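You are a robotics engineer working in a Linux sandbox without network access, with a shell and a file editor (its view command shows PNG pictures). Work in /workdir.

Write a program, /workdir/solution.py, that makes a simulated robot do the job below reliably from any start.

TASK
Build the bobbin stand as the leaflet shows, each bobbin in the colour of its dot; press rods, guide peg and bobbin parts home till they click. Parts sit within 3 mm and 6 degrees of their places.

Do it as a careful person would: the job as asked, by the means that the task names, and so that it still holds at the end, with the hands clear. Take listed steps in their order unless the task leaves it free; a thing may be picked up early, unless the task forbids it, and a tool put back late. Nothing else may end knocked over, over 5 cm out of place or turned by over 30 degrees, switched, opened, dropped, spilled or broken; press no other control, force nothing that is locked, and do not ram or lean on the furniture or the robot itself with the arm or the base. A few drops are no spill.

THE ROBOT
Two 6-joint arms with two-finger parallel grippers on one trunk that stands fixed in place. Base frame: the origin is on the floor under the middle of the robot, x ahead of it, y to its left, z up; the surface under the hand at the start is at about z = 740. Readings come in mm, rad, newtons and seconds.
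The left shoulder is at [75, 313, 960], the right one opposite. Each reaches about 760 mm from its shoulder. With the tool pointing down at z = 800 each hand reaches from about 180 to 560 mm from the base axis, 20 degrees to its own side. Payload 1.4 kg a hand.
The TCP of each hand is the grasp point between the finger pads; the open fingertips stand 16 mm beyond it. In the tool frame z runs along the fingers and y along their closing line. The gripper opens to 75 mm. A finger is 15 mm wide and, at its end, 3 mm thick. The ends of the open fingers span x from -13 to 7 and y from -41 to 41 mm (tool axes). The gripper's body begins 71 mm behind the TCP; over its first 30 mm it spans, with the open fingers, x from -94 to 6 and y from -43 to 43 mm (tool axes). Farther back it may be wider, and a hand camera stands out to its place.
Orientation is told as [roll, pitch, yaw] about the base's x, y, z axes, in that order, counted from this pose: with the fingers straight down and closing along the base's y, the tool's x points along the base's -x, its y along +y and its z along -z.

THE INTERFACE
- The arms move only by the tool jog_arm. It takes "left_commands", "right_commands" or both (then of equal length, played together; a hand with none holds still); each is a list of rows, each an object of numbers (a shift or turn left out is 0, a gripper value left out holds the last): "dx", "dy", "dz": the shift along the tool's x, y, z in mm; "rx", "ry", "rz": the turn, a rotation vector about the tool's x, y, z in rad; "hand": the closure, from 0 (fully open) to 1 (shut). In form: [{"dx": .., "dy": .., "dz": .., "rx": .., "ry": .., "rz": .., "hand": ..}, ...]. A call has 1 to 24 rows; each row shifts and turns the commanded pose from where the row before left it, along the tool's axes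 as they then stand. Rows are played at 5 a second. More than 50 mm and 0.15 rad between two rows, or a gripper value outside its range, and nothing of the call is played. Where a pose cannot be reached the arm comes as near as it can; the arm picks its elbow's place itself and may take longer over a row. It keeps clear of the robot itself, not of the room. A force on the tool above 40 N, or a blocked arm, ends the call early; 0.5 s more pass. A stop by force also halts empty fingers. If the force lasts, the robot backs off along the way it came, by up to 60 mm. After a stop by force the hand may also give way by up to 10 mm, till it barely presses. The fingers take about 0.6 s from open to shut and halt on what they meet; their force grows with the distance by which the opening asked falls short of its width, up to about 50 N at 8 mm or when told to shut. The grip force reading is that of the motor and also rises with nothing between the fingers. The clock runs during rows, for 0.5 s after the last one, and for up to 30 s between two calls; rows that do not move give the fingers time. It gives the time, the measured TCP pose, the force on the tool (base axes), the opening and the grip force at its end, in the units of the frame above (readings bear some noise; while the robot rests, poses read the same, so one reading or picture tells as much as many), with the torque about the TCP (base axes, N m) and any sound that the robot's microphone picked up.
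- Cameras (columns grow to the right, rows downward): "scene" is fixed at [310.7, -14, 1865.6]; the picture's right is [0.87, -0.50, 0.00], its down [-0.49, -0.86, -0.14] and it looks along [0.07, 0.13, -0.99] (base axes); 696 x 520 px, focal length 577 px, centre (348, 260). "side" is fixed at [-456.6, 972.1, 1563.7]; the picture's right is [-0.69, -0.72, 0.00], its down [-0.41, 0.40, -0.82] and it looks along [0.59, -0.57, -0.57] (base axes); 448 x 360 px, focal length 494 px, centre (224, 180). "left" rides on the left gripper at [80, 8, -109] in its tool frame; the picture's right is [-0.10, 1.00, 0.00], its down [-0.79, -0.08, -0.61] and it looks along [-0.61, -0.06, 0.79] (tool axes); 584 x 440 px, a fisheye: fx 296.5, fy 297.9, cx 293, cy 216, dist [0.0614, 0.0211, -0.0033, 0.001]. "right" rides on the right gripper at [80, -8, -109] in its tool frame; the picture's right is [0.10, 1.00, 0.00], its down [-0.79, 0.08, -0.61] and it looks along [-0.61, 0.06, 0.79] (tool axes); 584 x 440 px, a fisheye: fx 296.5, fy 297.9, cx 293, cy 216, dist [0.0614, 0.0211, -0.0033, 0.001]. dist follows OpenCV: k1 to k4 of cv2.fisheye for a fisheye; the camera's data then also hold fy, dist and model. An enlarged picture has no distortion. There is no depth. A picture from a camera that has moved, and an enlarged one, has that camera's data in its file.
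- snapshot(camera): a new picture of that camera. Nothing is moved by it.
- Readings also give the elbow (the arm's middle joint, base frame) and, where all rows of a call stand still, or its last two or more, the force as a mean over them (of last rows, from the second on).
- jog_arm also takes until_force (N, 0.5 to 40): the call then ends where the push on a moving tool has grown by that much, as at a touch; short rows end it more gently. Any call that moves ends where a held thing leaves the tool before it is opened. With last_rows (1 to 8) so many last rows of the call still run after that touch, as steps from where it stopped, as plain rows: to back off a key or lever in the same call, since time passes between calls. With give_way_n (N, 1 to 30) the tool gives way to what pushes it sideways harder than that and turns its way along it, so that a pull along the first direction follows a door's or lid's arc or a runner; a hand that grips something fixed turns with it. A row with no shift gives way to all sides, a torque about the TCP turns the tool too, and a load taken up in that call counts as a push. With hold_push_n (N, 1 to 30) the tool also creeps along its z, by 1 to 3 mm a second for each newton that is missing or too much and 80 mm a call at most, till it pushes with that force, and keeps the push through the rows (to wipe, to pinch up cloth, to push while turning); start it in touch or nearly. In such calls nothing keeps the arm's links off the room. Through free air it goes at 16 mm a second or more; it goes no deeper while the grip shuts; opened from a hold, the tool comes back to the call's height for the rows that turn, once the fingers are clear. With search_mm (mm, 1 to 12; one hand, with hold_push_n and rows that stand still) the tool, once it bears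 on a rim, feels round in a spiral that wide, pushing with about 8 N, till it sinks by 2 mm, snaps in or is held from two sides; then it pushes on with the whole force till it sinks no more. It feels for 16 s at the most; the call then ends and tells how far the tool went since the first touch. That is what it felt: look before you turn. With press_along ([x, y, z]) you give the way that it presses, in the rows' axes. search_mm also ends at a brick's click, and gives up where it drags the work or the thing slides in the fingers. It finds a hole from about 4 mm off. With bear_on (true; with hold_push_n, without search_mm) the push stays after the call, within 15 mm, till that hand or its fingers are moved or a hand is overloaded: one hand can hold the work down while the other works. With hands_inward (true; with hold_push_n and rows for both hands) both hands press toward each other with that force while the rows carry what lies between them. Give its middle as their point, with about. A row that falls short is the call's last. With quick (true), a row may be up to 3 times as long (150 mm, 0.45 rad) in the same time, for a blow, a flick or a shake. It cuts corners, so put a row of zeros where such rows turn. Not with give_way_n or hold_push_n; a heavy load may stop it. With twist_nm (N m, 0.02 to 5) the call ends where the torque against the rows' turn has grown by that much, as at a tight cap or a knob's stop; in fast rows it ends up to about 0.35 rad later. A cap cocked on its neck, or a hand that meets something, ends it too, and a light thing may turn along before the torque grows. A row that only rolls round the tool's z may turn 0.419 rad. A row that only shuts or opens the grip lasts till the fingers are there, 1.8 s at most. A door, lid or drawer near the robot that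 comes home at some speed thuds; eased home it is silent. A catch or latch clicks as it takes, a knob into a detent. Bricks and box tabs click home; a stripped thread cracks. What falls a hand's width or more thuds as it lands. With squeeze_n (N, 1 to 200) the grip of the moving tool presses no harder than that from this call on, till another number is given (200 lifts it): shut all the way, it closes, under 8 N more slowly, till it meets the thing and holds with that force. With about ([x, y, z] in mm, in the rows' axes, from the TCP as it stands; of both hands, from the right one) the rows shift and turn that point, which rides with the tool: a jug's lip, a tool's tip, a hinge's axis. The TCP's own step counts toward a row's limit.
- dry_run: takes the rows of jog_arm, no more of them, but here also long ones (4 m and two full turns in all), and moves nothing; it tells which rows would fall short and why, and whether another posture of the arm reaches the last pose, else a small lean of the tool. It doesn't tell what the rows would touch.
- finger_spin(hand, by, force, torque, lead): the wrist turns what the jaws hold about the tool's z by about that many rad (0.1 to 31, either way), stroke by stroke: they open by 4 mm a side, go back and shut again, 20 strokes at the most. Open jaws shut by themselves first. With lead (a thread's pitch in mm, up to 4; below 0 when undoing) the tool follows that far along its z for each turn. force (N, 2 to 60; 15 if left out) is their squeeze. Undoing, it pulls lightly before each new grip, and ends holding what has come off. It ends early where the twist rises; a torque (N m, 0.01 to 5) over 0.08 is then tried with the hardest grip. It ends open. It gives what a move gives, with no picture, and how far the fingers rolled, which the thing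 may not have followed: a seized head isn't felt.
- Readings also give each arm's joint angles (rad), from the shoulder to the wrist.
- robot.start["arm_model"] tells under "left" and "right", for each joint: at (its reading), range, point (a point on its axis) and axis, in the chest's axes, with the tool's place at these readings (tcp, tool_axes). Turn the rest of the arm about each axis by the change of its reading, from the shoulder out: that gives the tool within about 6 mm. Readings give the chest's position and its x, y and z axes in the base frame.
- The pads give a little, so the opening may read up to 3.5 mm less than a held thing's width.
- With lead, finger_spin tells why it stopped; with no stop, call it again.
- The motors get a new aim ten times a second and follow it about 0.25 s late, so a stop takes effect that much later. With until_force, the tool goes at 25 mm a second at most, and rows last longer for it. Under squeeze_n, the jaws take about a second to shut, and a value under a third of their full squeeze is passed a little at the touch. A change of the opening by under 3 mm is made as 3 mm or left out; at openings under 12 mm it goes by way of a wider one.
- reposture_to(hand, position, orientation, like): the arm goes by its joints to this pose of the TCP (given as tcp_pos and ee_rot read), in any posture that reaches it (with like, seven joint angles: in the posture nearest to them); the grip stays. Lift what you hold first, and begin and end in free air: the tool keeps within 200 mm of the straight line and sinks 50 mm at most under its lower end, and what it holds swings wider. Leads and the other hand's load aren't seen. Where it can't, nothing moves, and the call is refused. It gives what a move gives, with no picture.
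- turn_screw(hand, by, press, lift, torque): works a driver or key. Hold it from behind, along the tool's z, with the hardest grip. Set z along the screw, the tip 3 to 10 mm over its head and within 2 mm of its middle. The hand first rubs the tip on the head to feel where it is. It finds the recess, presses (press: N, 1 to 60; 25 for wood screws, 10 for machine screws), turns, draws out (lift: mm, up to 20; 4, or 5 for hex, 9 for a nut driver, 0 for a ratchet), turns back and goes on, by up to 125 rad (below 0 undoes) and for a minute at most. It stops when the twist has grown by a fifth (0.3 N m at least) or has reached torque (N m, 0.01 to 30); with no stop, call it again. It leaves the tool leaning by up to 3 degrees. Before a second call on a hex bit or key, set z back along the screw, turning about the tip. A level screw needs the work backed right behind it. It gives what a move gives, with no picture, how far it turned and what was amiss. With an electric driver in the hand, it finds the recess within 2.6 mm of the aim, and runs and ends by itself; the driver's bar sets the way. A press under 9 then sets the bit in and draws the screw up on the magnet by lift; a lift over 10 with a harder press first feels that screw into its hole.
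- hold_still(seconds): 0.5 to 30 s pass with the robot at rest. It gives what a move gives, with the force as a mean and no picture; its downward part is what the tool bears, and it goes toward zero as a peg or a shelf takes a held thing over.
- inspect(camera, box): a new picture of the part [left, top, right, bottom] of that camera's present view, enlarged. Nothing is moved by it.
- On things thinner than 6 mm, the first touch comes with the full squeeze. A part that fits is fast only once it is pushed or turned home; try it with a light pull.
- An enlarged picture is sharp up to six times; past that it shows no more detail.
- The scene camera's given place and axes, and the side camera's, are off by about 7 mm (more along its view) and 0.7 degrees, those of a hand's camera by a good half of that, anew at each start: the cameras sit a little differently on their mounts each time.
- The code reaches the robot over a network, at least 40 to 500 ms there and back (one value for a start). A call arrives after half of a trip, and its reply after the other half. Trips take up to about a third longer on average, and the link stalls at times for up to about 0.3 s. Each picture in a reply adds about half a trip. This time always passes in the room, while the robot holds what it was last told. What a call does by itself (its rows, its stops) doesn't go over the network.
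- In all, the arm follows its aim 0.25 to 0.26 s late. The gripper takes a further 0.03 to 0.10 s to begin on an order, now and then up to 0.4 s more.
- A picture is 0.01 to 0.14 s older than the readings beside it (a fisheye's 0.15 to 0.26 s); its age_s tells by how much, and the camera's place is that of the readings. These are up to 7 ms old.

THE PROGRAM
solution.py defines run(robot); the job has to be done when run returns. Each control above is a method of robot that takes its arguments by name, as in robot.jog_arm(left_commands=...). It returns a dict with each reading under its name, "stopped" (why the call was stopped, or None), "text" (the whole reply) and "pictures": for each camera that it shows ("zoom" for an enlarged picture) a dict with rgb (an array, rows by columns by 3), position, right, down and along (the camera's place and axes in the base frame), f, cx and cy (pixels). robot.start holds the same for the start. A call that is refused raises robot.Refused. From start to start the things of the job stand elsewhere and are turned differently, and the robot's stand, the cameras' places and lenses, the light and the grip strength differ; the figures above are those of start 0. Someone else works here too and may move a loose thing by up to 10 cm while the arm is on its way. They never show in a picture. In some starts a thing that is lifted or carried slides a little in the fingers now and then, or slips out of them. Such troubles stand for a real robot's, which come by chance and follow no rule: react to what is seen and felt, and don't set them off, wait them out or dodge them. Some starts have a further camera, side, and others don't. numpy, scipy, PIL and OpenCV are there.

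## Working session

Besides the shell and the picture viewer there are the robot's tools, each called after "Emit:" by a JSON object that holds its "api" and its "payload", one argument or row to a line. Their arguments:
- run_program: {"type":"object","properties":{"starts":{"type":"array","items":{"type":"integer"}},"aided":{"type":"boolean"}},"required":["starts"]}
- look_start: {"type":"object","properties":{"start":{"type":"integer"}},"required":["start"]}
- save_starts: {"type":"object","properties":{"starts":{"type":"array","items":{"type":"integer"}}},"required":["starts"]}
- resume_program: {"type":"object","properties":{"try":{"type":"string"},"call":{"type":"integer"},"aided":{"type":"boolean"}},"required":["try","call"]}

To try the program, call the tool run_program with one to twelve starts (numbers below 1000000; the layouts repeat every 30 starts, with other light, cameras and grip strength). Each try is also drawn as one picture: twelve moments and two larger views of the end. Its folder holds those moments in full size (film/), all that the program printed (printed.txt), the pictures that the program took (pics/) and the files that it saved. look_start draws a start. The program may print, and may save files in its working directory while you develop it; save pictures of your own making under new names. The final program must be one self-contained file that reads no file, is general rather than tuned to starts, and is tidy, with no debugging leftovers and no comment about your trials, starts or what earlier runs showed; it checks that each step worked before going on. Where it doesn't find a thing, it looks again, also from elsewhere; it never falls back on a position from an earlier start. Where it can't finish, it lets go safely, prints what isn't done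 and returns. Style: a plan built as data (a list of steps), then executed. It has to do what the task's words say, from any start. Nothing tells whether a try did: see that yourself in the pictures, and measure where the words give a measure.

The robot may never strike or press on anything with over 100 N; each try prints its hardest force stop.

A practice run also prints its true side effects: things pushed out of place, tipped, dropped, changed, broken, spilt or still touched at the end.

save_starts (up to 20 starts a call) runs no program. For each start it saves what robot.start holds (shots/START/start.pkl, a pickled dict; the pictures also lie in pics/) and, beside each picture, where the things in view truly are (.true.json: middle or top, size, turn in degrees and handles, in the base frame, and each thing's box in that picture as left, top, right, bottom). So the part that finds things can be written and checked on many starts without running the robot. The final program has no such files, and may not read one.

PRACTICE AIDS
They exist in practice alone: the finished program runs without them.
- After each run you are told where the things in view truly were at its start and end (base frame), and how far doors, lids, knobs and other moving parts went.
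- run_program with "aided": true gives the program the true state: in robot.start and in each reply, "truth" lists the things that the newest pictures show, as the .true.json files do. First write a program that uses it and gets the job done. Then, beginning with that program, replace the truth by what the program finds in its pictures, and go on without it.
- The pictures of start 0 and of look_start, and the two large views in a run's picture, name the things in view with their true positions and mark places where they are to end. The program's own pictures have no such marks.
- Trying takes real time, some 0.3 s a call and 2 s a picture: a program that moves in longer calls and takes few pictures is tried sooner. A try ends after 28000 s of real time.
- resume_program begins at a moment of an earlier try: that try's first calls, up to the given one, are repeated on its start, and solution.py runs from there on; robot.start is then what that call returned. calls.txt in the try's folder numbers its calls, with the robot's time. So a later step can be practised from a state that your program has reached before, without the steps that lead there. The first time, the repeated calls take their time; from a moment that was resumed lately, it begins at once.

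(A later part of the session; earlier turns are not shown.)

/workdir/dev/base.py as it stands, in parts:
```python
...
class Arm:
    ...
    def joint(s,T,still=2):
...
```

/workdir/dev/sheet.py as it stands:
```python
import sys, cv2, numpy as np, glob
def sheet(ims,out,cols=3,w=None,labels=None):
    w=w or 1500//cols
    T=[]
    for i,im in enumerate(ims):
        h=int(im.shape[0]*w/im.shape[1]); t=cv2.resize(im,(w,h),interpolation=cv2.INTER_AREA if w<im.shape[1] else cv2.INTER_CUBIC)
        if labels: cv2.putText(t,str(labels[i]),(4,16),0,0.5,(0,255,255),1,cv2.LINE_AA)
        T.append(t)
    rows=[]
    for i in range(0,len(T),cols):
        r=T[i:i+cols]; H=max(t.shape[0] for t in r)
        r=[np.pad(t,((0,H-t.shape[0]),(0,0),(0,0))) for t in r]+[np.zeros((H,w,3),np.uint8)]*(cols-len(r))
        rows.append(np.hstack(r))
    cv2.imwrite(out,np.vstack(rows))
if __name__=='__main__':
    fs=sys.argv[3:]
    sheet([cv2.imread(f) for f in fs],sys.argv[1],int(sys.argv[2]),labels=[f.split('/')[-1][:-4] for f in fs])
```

View /workdir/start0/pics/000_scene.png

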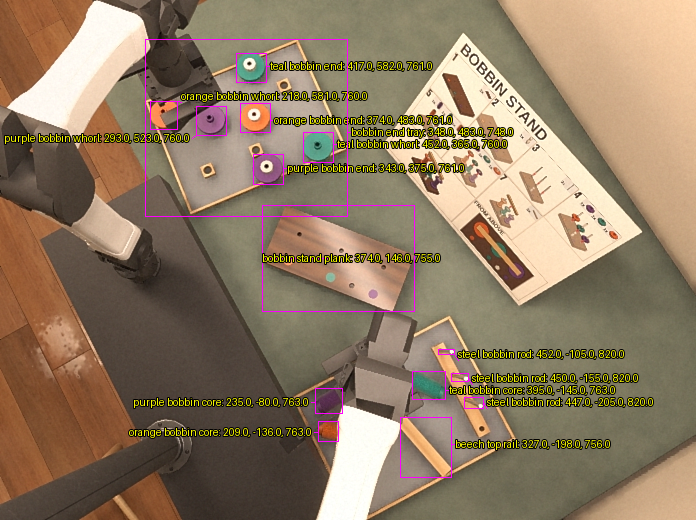

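```bash
cd /workdir; ls runs runs/004_start0 runs/004_start0/pics pics; cat shots/0/pics/000_scene.true.json | head -c 3000; cat dev/e1.py dev/e2.py
```

```text
pics:
a.png
b.png
m_0.png
m_12.png
m_18.png
m_6.png

runs:
002_start0
003_start0
004_start0
005_start0
005_start1
005_start2
006_start0
007_start1
007_start10
007_start4
007_start9

runs/004_start0:
calls.txt
film
film.png
log.pkl
pics
printed.txt
solution.py

runs/004_start0/pics:
000_left.json
000_left.png
000_right.json
000_right.png
000_scene.json
000_scene.png
000_side.json
000_side.png
002_left.json
002_left.png
003_zoom.json
003_zoom.png
004_zoom.json
004_zoom.png
006_left.json
006_left.png
007_zoom.json
007_zoom.png
008_zoom.json
008_zoom.png
010_left.json
010_left.png
012_zoom.json
012_zoom.png
013_zoom.json
013_zoom.png
015_right.json
015_right.png
016_zoom.json
016_zoom.png
017_zoom.json
017_zoom.png
018_zoom.json
018_zoom.png
021_right.json
021_right.png
022_zoom.json
022_zoom.png
023_zoom.json
023_zoom.png
025_right.json
025_right.png
026_zoom.json
026_zoom.png
027_zoom.json
027_zoom.png
{"time_s": 0.0, "things": [{"name": "bobbin stand plank", "centre": [374.0, 146.0, 755.0], "size": [270.0, 120.0, 30.0], "yaw": -52.0, "tilt": 0, "foot_top_z": [740.0, 770.0], "box": [262, 205, 414, 311]}, {"name": "orange bobbin whorl", "centre": [218.0, 581.0, 760.0], "size": [60.0, 60.0, 28.0], "yaw": -97.0, "tilt": 0, "foot_top_z": [746.0, 774.0], "box": [150, 101, 177, 129]}, {"name": "teal bobbin whorl", "centre": [452.0, 365.0, 760.0], "size": [60.0, 60.0, 28.0], "yaw": 131.0, "tilt": 0, "foot_top_z": [746.0, 774.0], "box": [303, 132, 333, 162]}, {"name": "purple bobbin whorl", "centre": [293.0, 523.0, 760.0], "size": [60.0, 60.0, 28.0], "yaw": 179.0, "tilt": 0, "foot_top_z": [746.0, 774.0], "box": [196, 106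, 226, 135]}, {"name": "beech top rail", "centre": [327.0, -198.0, 756.0], "size": [210.0, 22.0, 20.0], "yaw": -79.0, "tilt": 0, "foot_top_z": [746.0, 766.0], "box": [400, 417, 451, 477]}, {"name": "white guide peg", "centre": [246.0, -190.0, 755.0], "size": [18.0, 18.0, 60.0], "yaw": -118.0, "tilt": 90, "foot_top_z": [745.0, 765.0]}, {"name": "steel bobbin rod", "centre": [452.0, -105.0, 820.0], "size": [8.0, 8.0, 148.0], "yaw": -93.0, "tilt": 0, "foot_top_z": [746.0, 894.0], "box": [438, 349, 454, 354]}, {"name": "orange bobbin core", "centre": [209.0, -136.0, 763.0], "size": [33.0, 33.0, 70.0], "yaw": -130.0, "tilt": 90, "foot_top_z": [739.0, 786.0], "box": [318, 421, 338, 441]}, {"name": "orange bobbin end", "centre": [374.0, 483.0, 761.0], "size": [60.0, 60.0, 30.0], "yaw": -168.0, "tilt": 0, "foot_top_z": [746.0, 776.0], "box": [240, 103, 270, 132]}, {"name": "steel bobbin rod", "centre": [450.0, -155.0, 820.0], "size": [8.0, 8.0, 148.0], "yaw": -93.0, "tilt": 0, "foot_top_z": [746.0, 894.0], "box": [451, 373, 468, 381]}, {"name": "teal bobbin core", "centre": [395.0, -145.0, 763.0], "size": [33.0, 33.0, 70.0], "yaw": -146.0, "tilt": 90, "foot_top_z": [740.0, 785.0], "box": [412, 371, 445, 399]}, {"name": "teal bobbin end", "centre": [417.0, 582.0, 761.0], "size": [60.0, 60.0, 30.0], "yaw": -177.0, "tilt": 0, "foot_top_z": [746.0, 776.0], "box": [236, 53, 266, 82]}, {"name": "steel bobbin rod", "centre": [447.0, -205.0, 820.0], "size": [8.0, 8.0, 148.0], "yaw": -93.0, "tilt": 0, "foot_top_z": [746.0, 894.0], "box": [464, 397, 483, 408]}, {"name": "purple bobbin core", "centre": [235.0, -80.0, 763.0], "size": [33.0, 33.0, 70.0], "yaw": -91.0, "tilt": 90, "foot_top_z": [744.0, 781.0], "box": [315, 388, 342, 413]}, {"name": "purple bobbin end", "centre": [343.0, 375.0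, 761.0], "size": [60.0, 60.0, 30.0], "yaw": -180.0, "tilt": 0, "foot_top_z": [746.0, 776.0], "box": [253, 154, 283, 184]}, {"name": "bobbin end tray", "centre": [348.0, 483.0, 748.0], "size": [260.0, 340.0, 17.0], "yaw": -97.0, "tilt": 0, "foot_top_z": [740.0, 757.0], "box": [145, 39, 347, 216]}]}def run(robot):
    L,R=Arm(robot,'left'),Arm(robot,'right'); log=[]
    def snap(a,tag,pts=()):
        r=robot.snapshot(camera=a.name); c=r['pictures'][a.name]; log.append((tag,a.r,c))
        for p,h in pts:
            u=project(c,p); b=[int(u[0]-h),int(u[1]-h),int(u[0]+h),int(u[1]+h)]
            try: log.append((tag,a.r,robot.inspect(camera=a.name,box=b)['pictures']['zoom']))
            except Exception as e: print(e)
    L.joint(tool([300,500,860],0.3,0.0)); snap(L,'L1',[([293,523,760],70),([374,483,760],70)])
    L.joint(tool([300,470,830],0.3,0.8)); snap(L,'L2',[([293,523,760],80),([374,483,760],70)])
    L.joint(tool([330,400,815],-0.3,1.0)); snap(L,'L3',[([343,375,760],80),([452,365,760],60)])
    R.joint(tool([250,-150,860],0.,0.0)); snap(R,'R1',[([209,-136,763],70),([246,-190,755],70),([235,-80,763],70)])
    R.joint(tool([250,-150,840],1.3,0.6)); snap(R,'R2',[([209,-136,763],80),([246,-190,755],80),([235,-80,763],70)])
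    R.joint(tool([320,-200,860],0.,0.6)); snap(R,'R3',[([327,-198,756],140),([450,-155,820],90),([450,-155,890],40)])
    pickle.dump(log,open('log.pkl','wb'))
def run(robot):
    A={n:Arm(robot,n) for n in ('left','right')}; log=[]
    P=[t for t in robot.start['truth'] if 'plank' in t['name']][0]
    rng=np.random.default_rng(1); Rp=rot([0,0,np.radians(P['yaw'])]); c0=np.array(P['centre'])+[0,0,15]
    def park(a): a.joint(fk(a.s,np.array([-0.9,0.1,1.6,1.3,1.57,-0.3])))
    for a in A.values(): park(a)
    sc=robot.start['pictures']['scene']; u=project(sc,c0); h=sc['f']*165/np.linalg.norm(c0-sc['position'])
    log.append(('scene',None,robot.inspect(camera='scene',box=[int(u[0]-h),int(u[1]-h),int(u[0]+h),int(u[1]+h)])['pictures']['zoom']))
    t0=time.time(); tp=0
    for n,a in A.items():
        k=0
        while k<36:
            az=np.arctan2(c0[1]-300*a.s,c0[0]-60)
            T=tool([0,0,0],az+rng.uniform(-1.5,1.5),rng.uniform(-0.3,0.9),rng.uniform(-.2,.2))
            ray=T[:3,:3]@[-np.sin(0.3),0,np.cos(0.3)]
            cam=c0+Rp@[rng.uniform(-50,50),rng.uniform(-30,30),0]-ray*rng.uniform(200,320)
            T[:3,3]=cam-T[:3,:3]@[80,0,-109]
            q=ik(a.s,T)
            if margin(q)<0.1 or T[2,3]<830 or cam[2]<850 or np.hypot(cam[0]-60,cam[1]-300*a.s)<190 or T[0,3]>480: continue
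            k+=1
            up=a.T.copy()
            r=a.joint(T,still=3); t=time.time()
            c=robot.snapshot(camera=n)['pictures'][n]; tp+=time.time()-t
            log.append((n,r,c))
            if k%6==0: log.append((n+'zoom',r,robot.inspect(camera=n,box=[143,0,443,300])['pictures']['zoom']))
        park(a)
    print('time',time.time()-t0,'pics',tp)
    pickle.dump((P,log),open('log.pkl','wb'))
```

```bash
cd /workdir; python3 dev/sheet.py pics/a.png 4 runs/004_start0/pics/*zoom.png
```

```text
(no output)
```

View /workdir/pics/a.png

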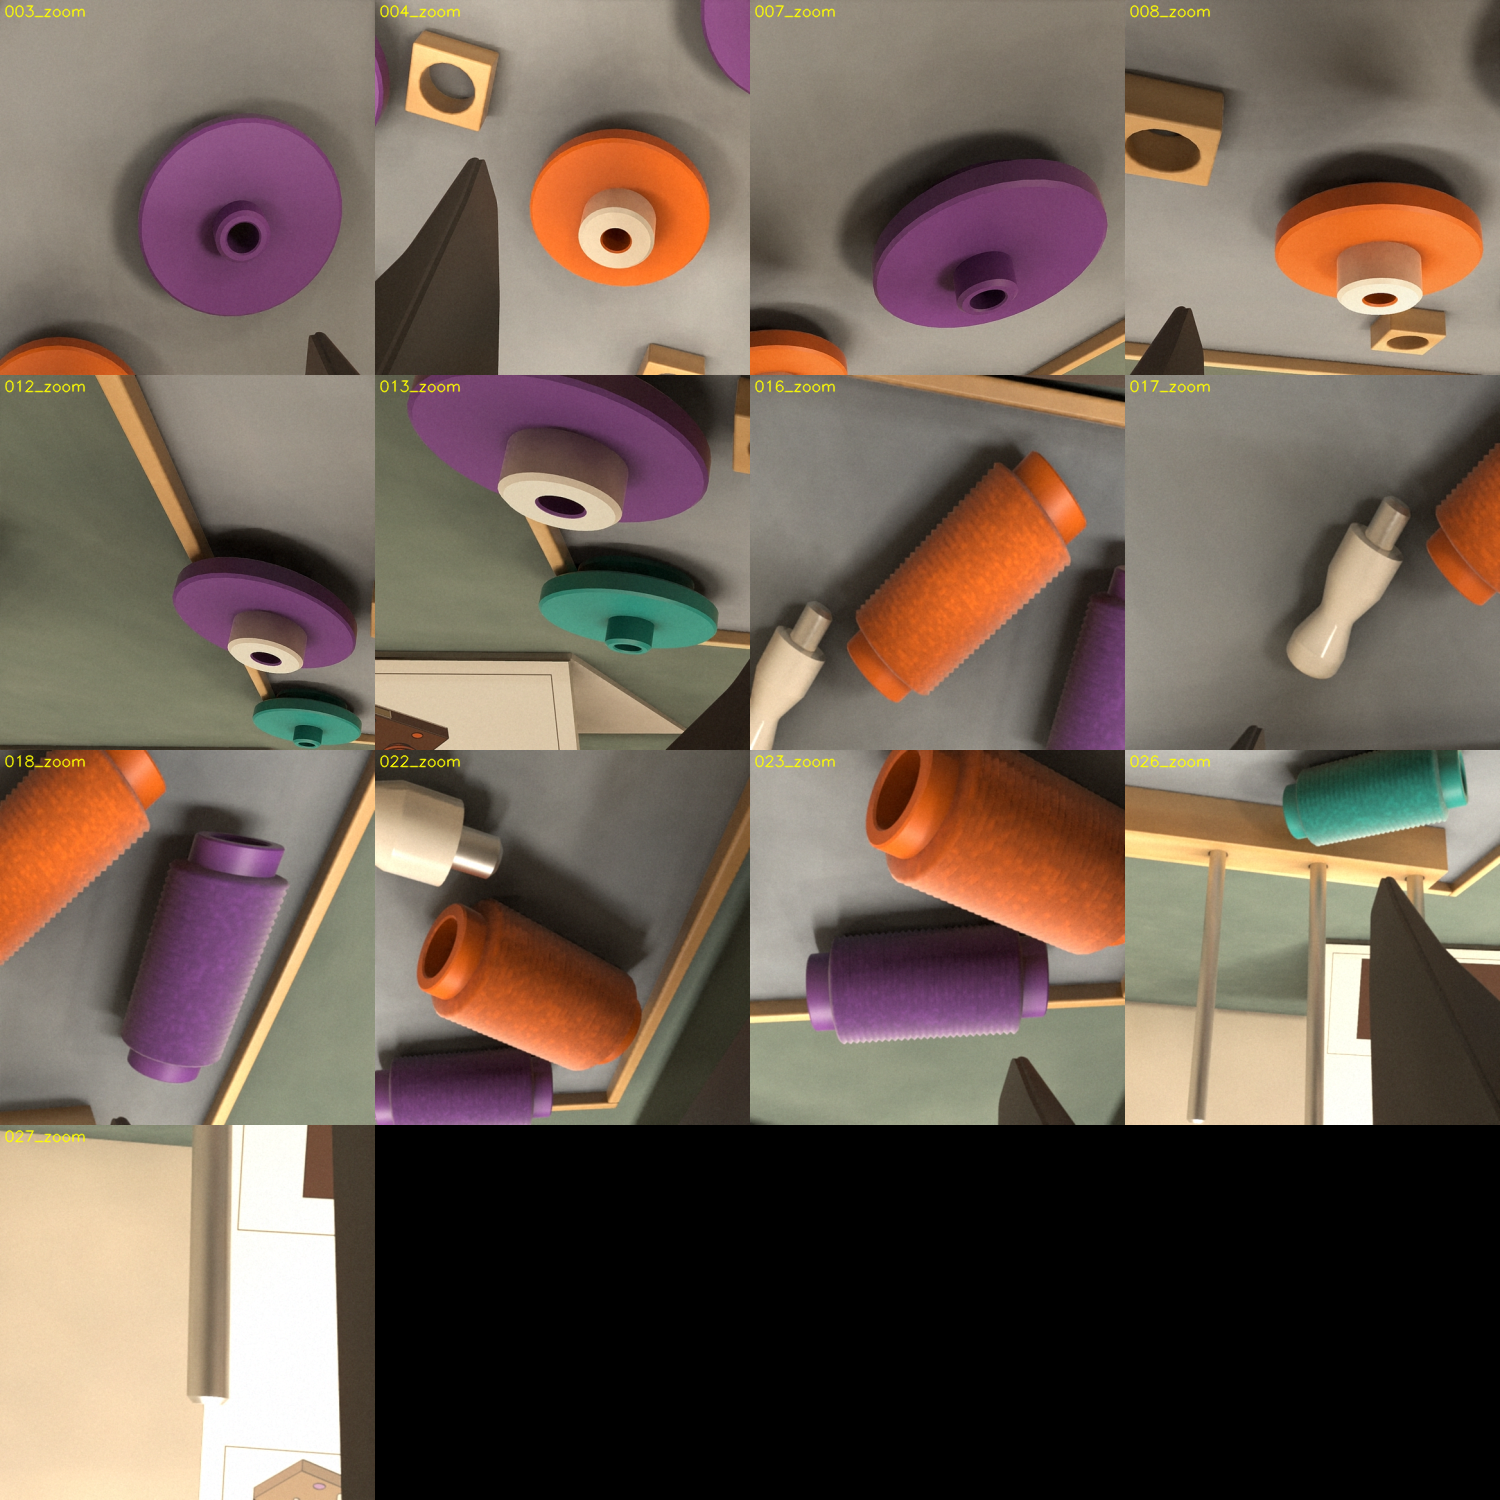

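```bash
cd /workdir; ls runs/002_start0/pics runs/003_start0/pics runs/006_start0/pics; cat runs/002_start0/solution.py | tail -20
```

```text
runs/002_start0/pics:
000_left.json
000_left.png
000_right.json
000_right.png
000_scene.json
000_scene.png
000_side.json
000_side.png
001_zoom.json
001_zoom.png
002_zoom.json
002_zoom.png
003_zoom.json
003_zoom.png
004_zoom.json
004_zoom.png
005_zoom.json
005_zoom.png
006_zoom.json
006_zoom.png
007_zoom.json
007_zoom.png

runs/003_start0/pics:
000_left.json
000_left.png
000_right.json
000_right.png
000_scene.json
000_scene.png
000_side.json
000_side.png
065_right.json
065_right.png
066_zoom.json
066_zoom.png

runs/006_start0/pics:
000_left.json
000_left.png
000_right.json
000_right.png
000_scene.json
000_scene.png
000_side.json
000_side.png
003_left.json
003_left.png
004_zoom.json
004_zoom.png
005_right.json
005_right.png
006_zoom.json
006_zoom.png
009_left.json
009_left.png
010_zoom.json
010_zoom.png
011_right.json
011_right.png
013_zoom.json
013_zoom.png
016_left.json
016_left.png
017_zoom.json
017_zoom.png
018_right.json
018_right.png
019_zoom.json
019_zoom.png
023_left.json
023_left.png
024_zoom.json
024_zoom.png
025_right.json
025_right.png
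026_zoom.json
026_zoom.png
029_left.json
029_left.png
030_zoom.json
030_zoom.png
031_right.json
031_right.png
032_zoom.json
032_zoom.png
038_left.json
038_left.png
039_zoom.json
039_zoom.png
042_left.json
042_left.png
043_zoom.json
043_zoom.png
046_left.json
046_left.png
047_zoom.json
047_zoom.png
051_left.json
051_left.png
052_zoom.json
052_zoom.png
import pickle
def run(robot):
    print({k:(v if k!='pictures' else list(v)) for k,v in robot.start.items()})
    r=robot.inspect(camera="scene", box=[390,20,650,320])
    print(r['text'])
    print({k:v for k,v in r['pictures']['zoom'].items() if k!='rgb'}, r['pictures']['zoom']['rgb'].shape)
    for b in ([420,30,540,150],[480,110,600,230],[530,160,650,280],[400,110,520,230],[450,190,570,310],[260,200,420,320]):
        robot.inspect(camera="scene", box=b)
```

```bash
cd /workdir; python3 dev/sheet.py pics/a.png 3 runs/002_start0/pics/00[2-7]_zoom.png
```

```text
(no output)
```

View /workdir/pics/a.png

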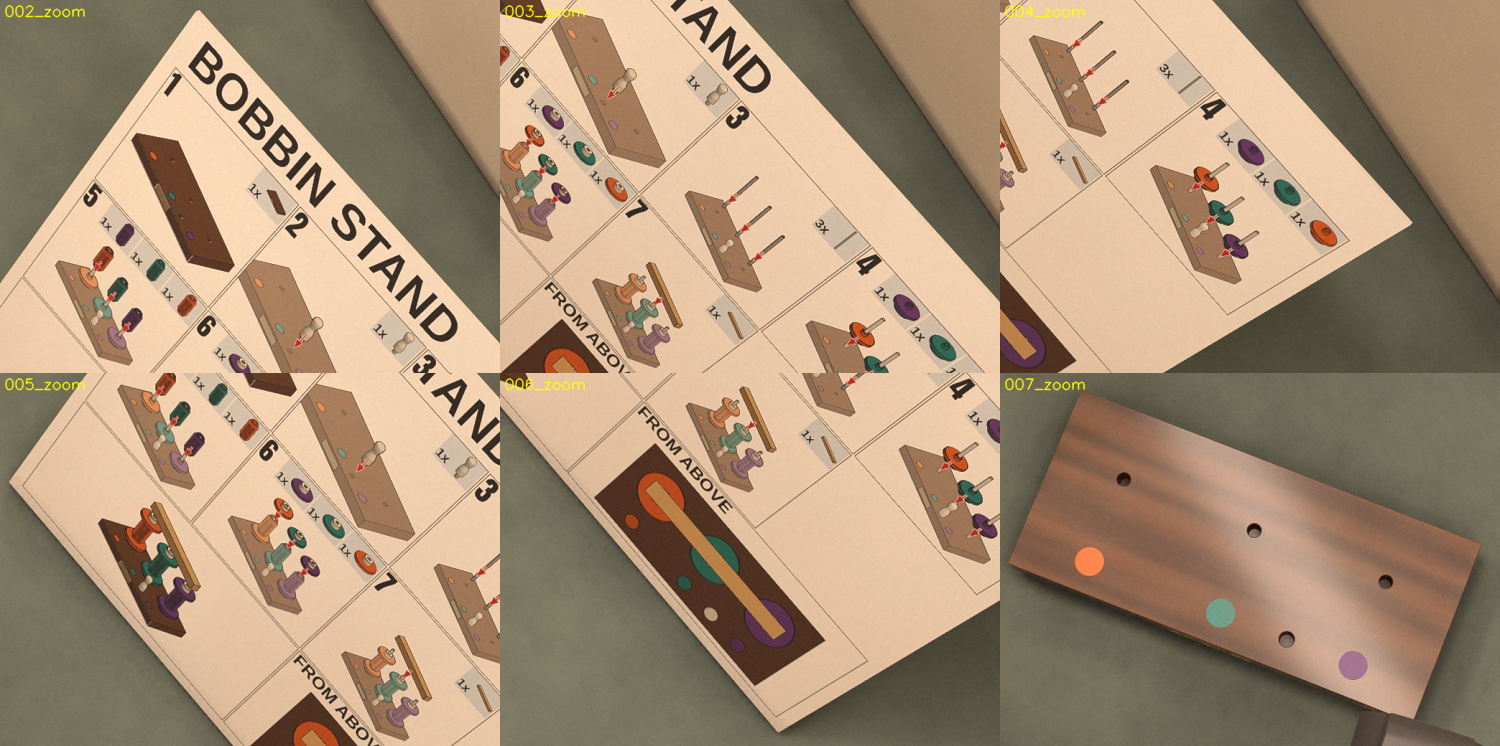

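```bash
cd /workdir; P=runs/006_start0/pics; python3 dev/sheet.py pics/a.png 3 $P/039_zoom.png $P/043_zoom.png $P/047_zoom.png $P/052_zoom.png $P/004_zoom.png $P/024_zoom.png; cat dev/e3.py
```

```text
def run(robot):
    L,R=Arm(robot,'left'),Arm(robot,'right'); log=[]
    def snap(a,tag,box=None):
        c=robot.inspect(camera=a.name,box=box)['pictures']['zoom'] if box else robot.snapshot(camera=a.name)['pictures'][a.name]
        log.append((tag,a.r,c))
    for h in (0,0.25,0.5,0.75,1):
        robot.jog_arm(left_commands=[{'hand':h},{},{}],right_commands=[{'hand':h},{},{}]); L.jog([{}]); R.take(L.r)
        for a in (L,R): snap(a,f'own{a.name}'); snap(a,f'ownz{a.name}',[180,140,400,300])
    robot.jog_arm(left_commands=[{'hand':0},{},{}],right_commands=[{'hand':0},{},{}])
    R.joint(tool([380,-60,930],0,0))
    L.joint(tool([380,190,930],-1.57,0.75)); print(L.r['text'])
    for yaw in (0,1.5,-0.9,2.4):
        R.joint(tool([380,-60,930],yaw,0)); L.take(R.r); snap(L,'other'); snap(L,'otherz',[190,110,390,350])
    pickle.dump(log,open('log.pkl','wb'))
```

View /workdir/pics/a.png

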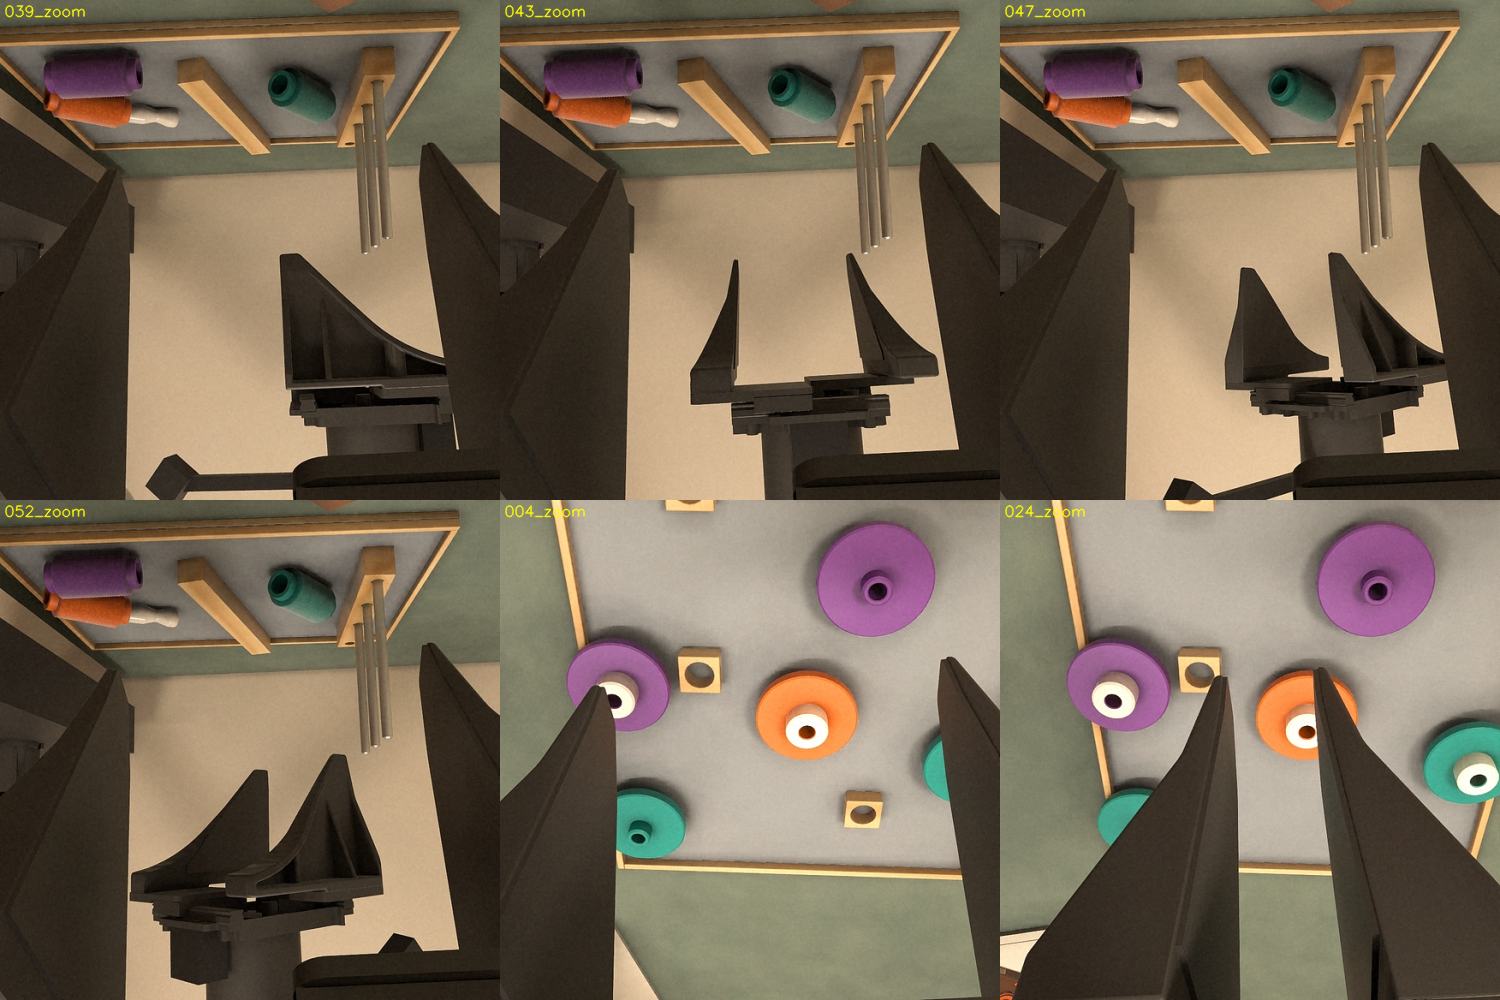

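```bash
mkdir -p /workdir/src; cd /workdir; cat > src/a_geometry.py <<'EOF'
"""Builds the bobbin stand. Lengths are in mm, angles in rad, poses are 4x4 matrices."""
import itertools
from collections import namedtuple

import cv2
import numpy as np
from scipy.spatial import ConvexHull
from scipy.spatial.transform import Rotation

# ------------------------------------------------------------------ geometry

EX, EY, UP = np.eye(3)
TABLE, TRAY, PLANK_TOP = 740.0, 746.0, 770.0
norm = np.linalg.norm


def unit(v):
    v = np.asarray(v, float)
    return v / np.maximum(norm(v, axis=-1, keepdims=True), 1e-12)


def rot(vector):
    return cv2.Rodrigues(np.asarray(vector, float))[0]


def pose(rotation=np.eye(3), position=(0, 0, 0)):
    T = np.eye(4)
    T[:3, :3], T[:3, 3] = rotation, position
    return T


def shift(x, y, z):
    return pose(position=(x, y, z))


def flat(x, y, z, yaw):
    return pose(rot(UP * yaw), (x, y, z))


def inv(T):
    return pose(T[:3, :3].T, -T[:3, :3].T @ T[:3, 3])


def twist(v):
    return pose(rot(v[3:]), v[:3])


def untwist(T):
    return np.r_[T[:3, 3], Rotation.from_matrix(T[:3, :3]).as_rotvec()]


def apply(T, points):
    return np.asarray(points, float) @ T[:3, :3].T + T[:3, 3]


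def orthogonal(matrix):
    u, _, v = np.linalg.svd(matrix)
    return u @ v


def angle(a, b):
    return np.arctan2(norm(np.cross(a, b)), np.dot(a, b))


def swing(a, b):
    """The smallest rotation that takes direction a to direction b."""
    return rot(unit(np.cross(a, b)) * angle(a, b))


def heading(v):
    return np.arctan2(v[1], v[0])


def blend(A, B, part):
    turn = untwist(B @ inv(A))[3:]
    return pose(rot(turn * part) @ A[:3, :3], A[:3, 3] + (B[:3, 3] - A[:3, 3]) * part)


# ---------------------------------------------------------------- kinematics

SIDES = {"left": 1, "right": -1}
LOW = np.array([-2.583, -1.536, 0.035, -1.536, 0.035, -2.059])
HIGH = np.array([3.019, 2.059, 3.054, 1.536, 3.107, 2.059])
UPPER_ARM, FOREARM, KINK, WRIST, HAND, HAND_OFFSET = 264.0, 252.24, 0.24019, 74.0, 166.3, 44.0
FINGERS_DOWN = np.diag([-1.0, 1.0, -1.0])


def column(side):
    return np.array([60.0, 300.0 * side, 960.0])


def chain(side, q):
    """Shoulder, elbow, forearm's end and wrist, the six joint axes, and the tool's pose."""
    out = np.array([np.cos(q[0]), -side * np.sin(q[0]), 0])
    across = np.array([-out[1], out[0], 0])
    pitch = q[1] + q[2] + q[3]
    upper, fore, link, hinge = (np.sin(a) * out + np.cos(a) * UP
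                                for a in (q[1], q[1] + q[2] - KINK, pitch, pitch - np.pi / 2))
    points = column(side) + np.cumsum([20 * out, UPPER_ARM * upper, FOREARM * fore, WRIST * link], 0)
    z = np.sin(q[4]) * link + side * np.cos(q[4]) * across
    y = np.sin(q[4]) * across - side * np.cos(q[4]) * link
    c, s = np.cos(q[5]), side * np.sin(q[5])
    x, y = -c * hinge - s * y, c * y - s * hinge
    axes = np.array([-side * UP, across, across, across, side * hinge, -side * z])
    return points, axes, pose(np.array([x, y, z]).T, points[3] + HAND * z + HAND_OFFSET * x)


def forward(side, q):
    return chain(side, q)[2]


def joints(side, T):
    """Joint angles for a tool pose or a stack of them; NaN where the arm is too short."""
    x, z = T[..., :3, 0], T[..., :3, 2]
    wrist = T[..., :3, 3] - HAND * z - HAND_OFFSET * x - column(side)
    turn = np.arctan2(wrist[..., 1], wrist[..., 0])
    c, s = np.cos(turn), np.sin(turn)
    z_out, z_across = z[..., 0] * c + z[..., 1] * s, z[..., 1] * c - z[..., 0] * s
    x_out, x_across = x[..., 0] * c + x[..., 1] * s, x[..., 1] * c - x[..., 0] * s
    pitch = np.arctan2(z_out, z[..., 2]) % (2 * np.pi)
    level = np.hypot(z_out, z[..., 2])
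    roll = np.arctan2(-side * x_across, level * (x_out * np.cos(pitch) - x[..., 2] * np.sin(pitch)))
    r = np.hypot(wrist[..., 0], wrist[..., 1]) - 20 - WRIST * np.sin(pitch)
    h = wrist[..., 2] - WRIST * np.cos(pitch)
    cosine = (r * r + h * h - UPPER_ARM ** 2 - FOREARM ** 2) / (2 * UPPER_ARM * FOREARM)
    bend = np.arccos(np.where(np.abs(cosine) < 1, cosine, np.nan))
    lift = np.arctan2(r, h) - np.arctan2(FOREARM * np.sin(bend), UPPER_ARM + FOREARM * np.cos(bend))
    return np.stack([-side * turn, lift, bend + KINK, pitch - lift - bend - KINK,
                     np.arctan2(level, side * z_across), roll], -1)


def leeway(q):
    """How far (rad) a posture is from the joints' ends and from the stretched elbow."""
    room = np.minimum(np.minimum(q - LOW, HIGH - q).min(-1), q[..., 2] - KINK - 0.2)
    return np.nan_to_num(room, nan=-1.0)


def weight_torques(side, q):
    """The torque (N m) that the links' weight puts on each joint."""
    (shoulder, elbow, fore, wrist), axes, T = chain(side, q)
    centres = np.array([(shoulder + elbow) / 2, (elbow + fore) / 2, (fore + wrist) / 2,
                        wrist + 20 * T[:3, 2], wrist + 70 * T[:3, 2] + 8 * T[:3, 0]])
    masses = np.triu(np.tile([1.3, 1.0, 0.45, 0.4, 0.7], (5, 1)))
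    levers = masses @ centres - masses.sum(1)[:, None] * [shoulder, elbow, fore, wrist, wrist]
    return np.r_[0, 0.00981 * (levers[:, 0] * axes[1:, 1] - levers[:, 1] * axes[1:, 0])]


def tool_pose(position, yaw, tilt):
    """Fingers down, leaning by tilt toward the heading yaw; the camera rides behind them."""
    return pose(rot(UP * yaw) @ rot(-EY * tilt) @ FINGERS_DOWN, position)
EOF
cat > dev/t9.py <<'EOF'
import numpy as np, time
old={}; exec(open('dev/base.py').read(),old); exec(open('dev/vis.py').read(),old); exec(open('dev/t5.py').read().split("if __name__")[0].split('\n',1)[1],old)
exec(open('src/a_geometry.py').read())
rng=np.random.default_rng(0)
for i in range(6):
    s=rng.choice([1,-1]); q=np.array([0,.3,1.5,.5,1.57,0])+rng.uniform(-.8,.8,6)
    T=forward(s,q); print(np.abs(T-old['fk'](s,q)).max(), np.abs(joints(s,T)-q).max(), np.abs(weight_torques(s,q)-old['grav'](s,q)).max())
t=time.time()
for i in range(1000): forward(s,q)
print(time.time()-t)
EOF
python3 dev/t9.py
```

```text
193.32048721570226 3.3348203772972074 0.1877887646911267
227.00227269682784 3.3306690738754696e-16 0.7267757472701925
98.81691124446212 1.4432899320127035e-15 0.26707857015238046
43.39179799153868 7.771561172376096e-16 0.12151221847880506
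42.44301933037286 2.220446049250313e-16 0.1985889580282743
171.5577920249994 8.881784197001252e-16 0.27975619947795993
0.037351131439208984
```

```bash
cd /workdir; python3 - <<'EOF'
p='src/a_geometry.py'; s=open(p).read()
s=s.replace("z = np.sin(q[4]) * link + side * np.cos(q[4]) * across","z = np.sin(q[4]) * link - side * np.cos(q[4]) * across")
s=s.replace("y = np.sin(q[4]) * across - side * np.cos(q[4]) * link","y = np.sin(q[4]) * across + side * np.cos(q[4]) * link")
s=s.replace("np.arctan2(level, side * z_across)","np.arctan2(level, -side * z_across)")
open(p,'w').write(s)
EOF
python3 dev/t9.py
```

```text
5.551115123125783e-17 3.3348203772972083 1.1102230246251565e-15
5.684341886080802e-14 4.440892098500626e-16 8.881784197001252e-16
2.2737367544323206e-13 5.551115123125783e-16 8.881784197001252e-16
2.2737367544323206e-13 8.881784197001252e-16 1.3322676295501878e-15
2.842170943040401e-14 2.220446049250313e-16 5.204170427930421e-16
2.842170943040401e-14 6.661338147750939e-16 1.7763568394002505e-15
0.04021453857421875
```

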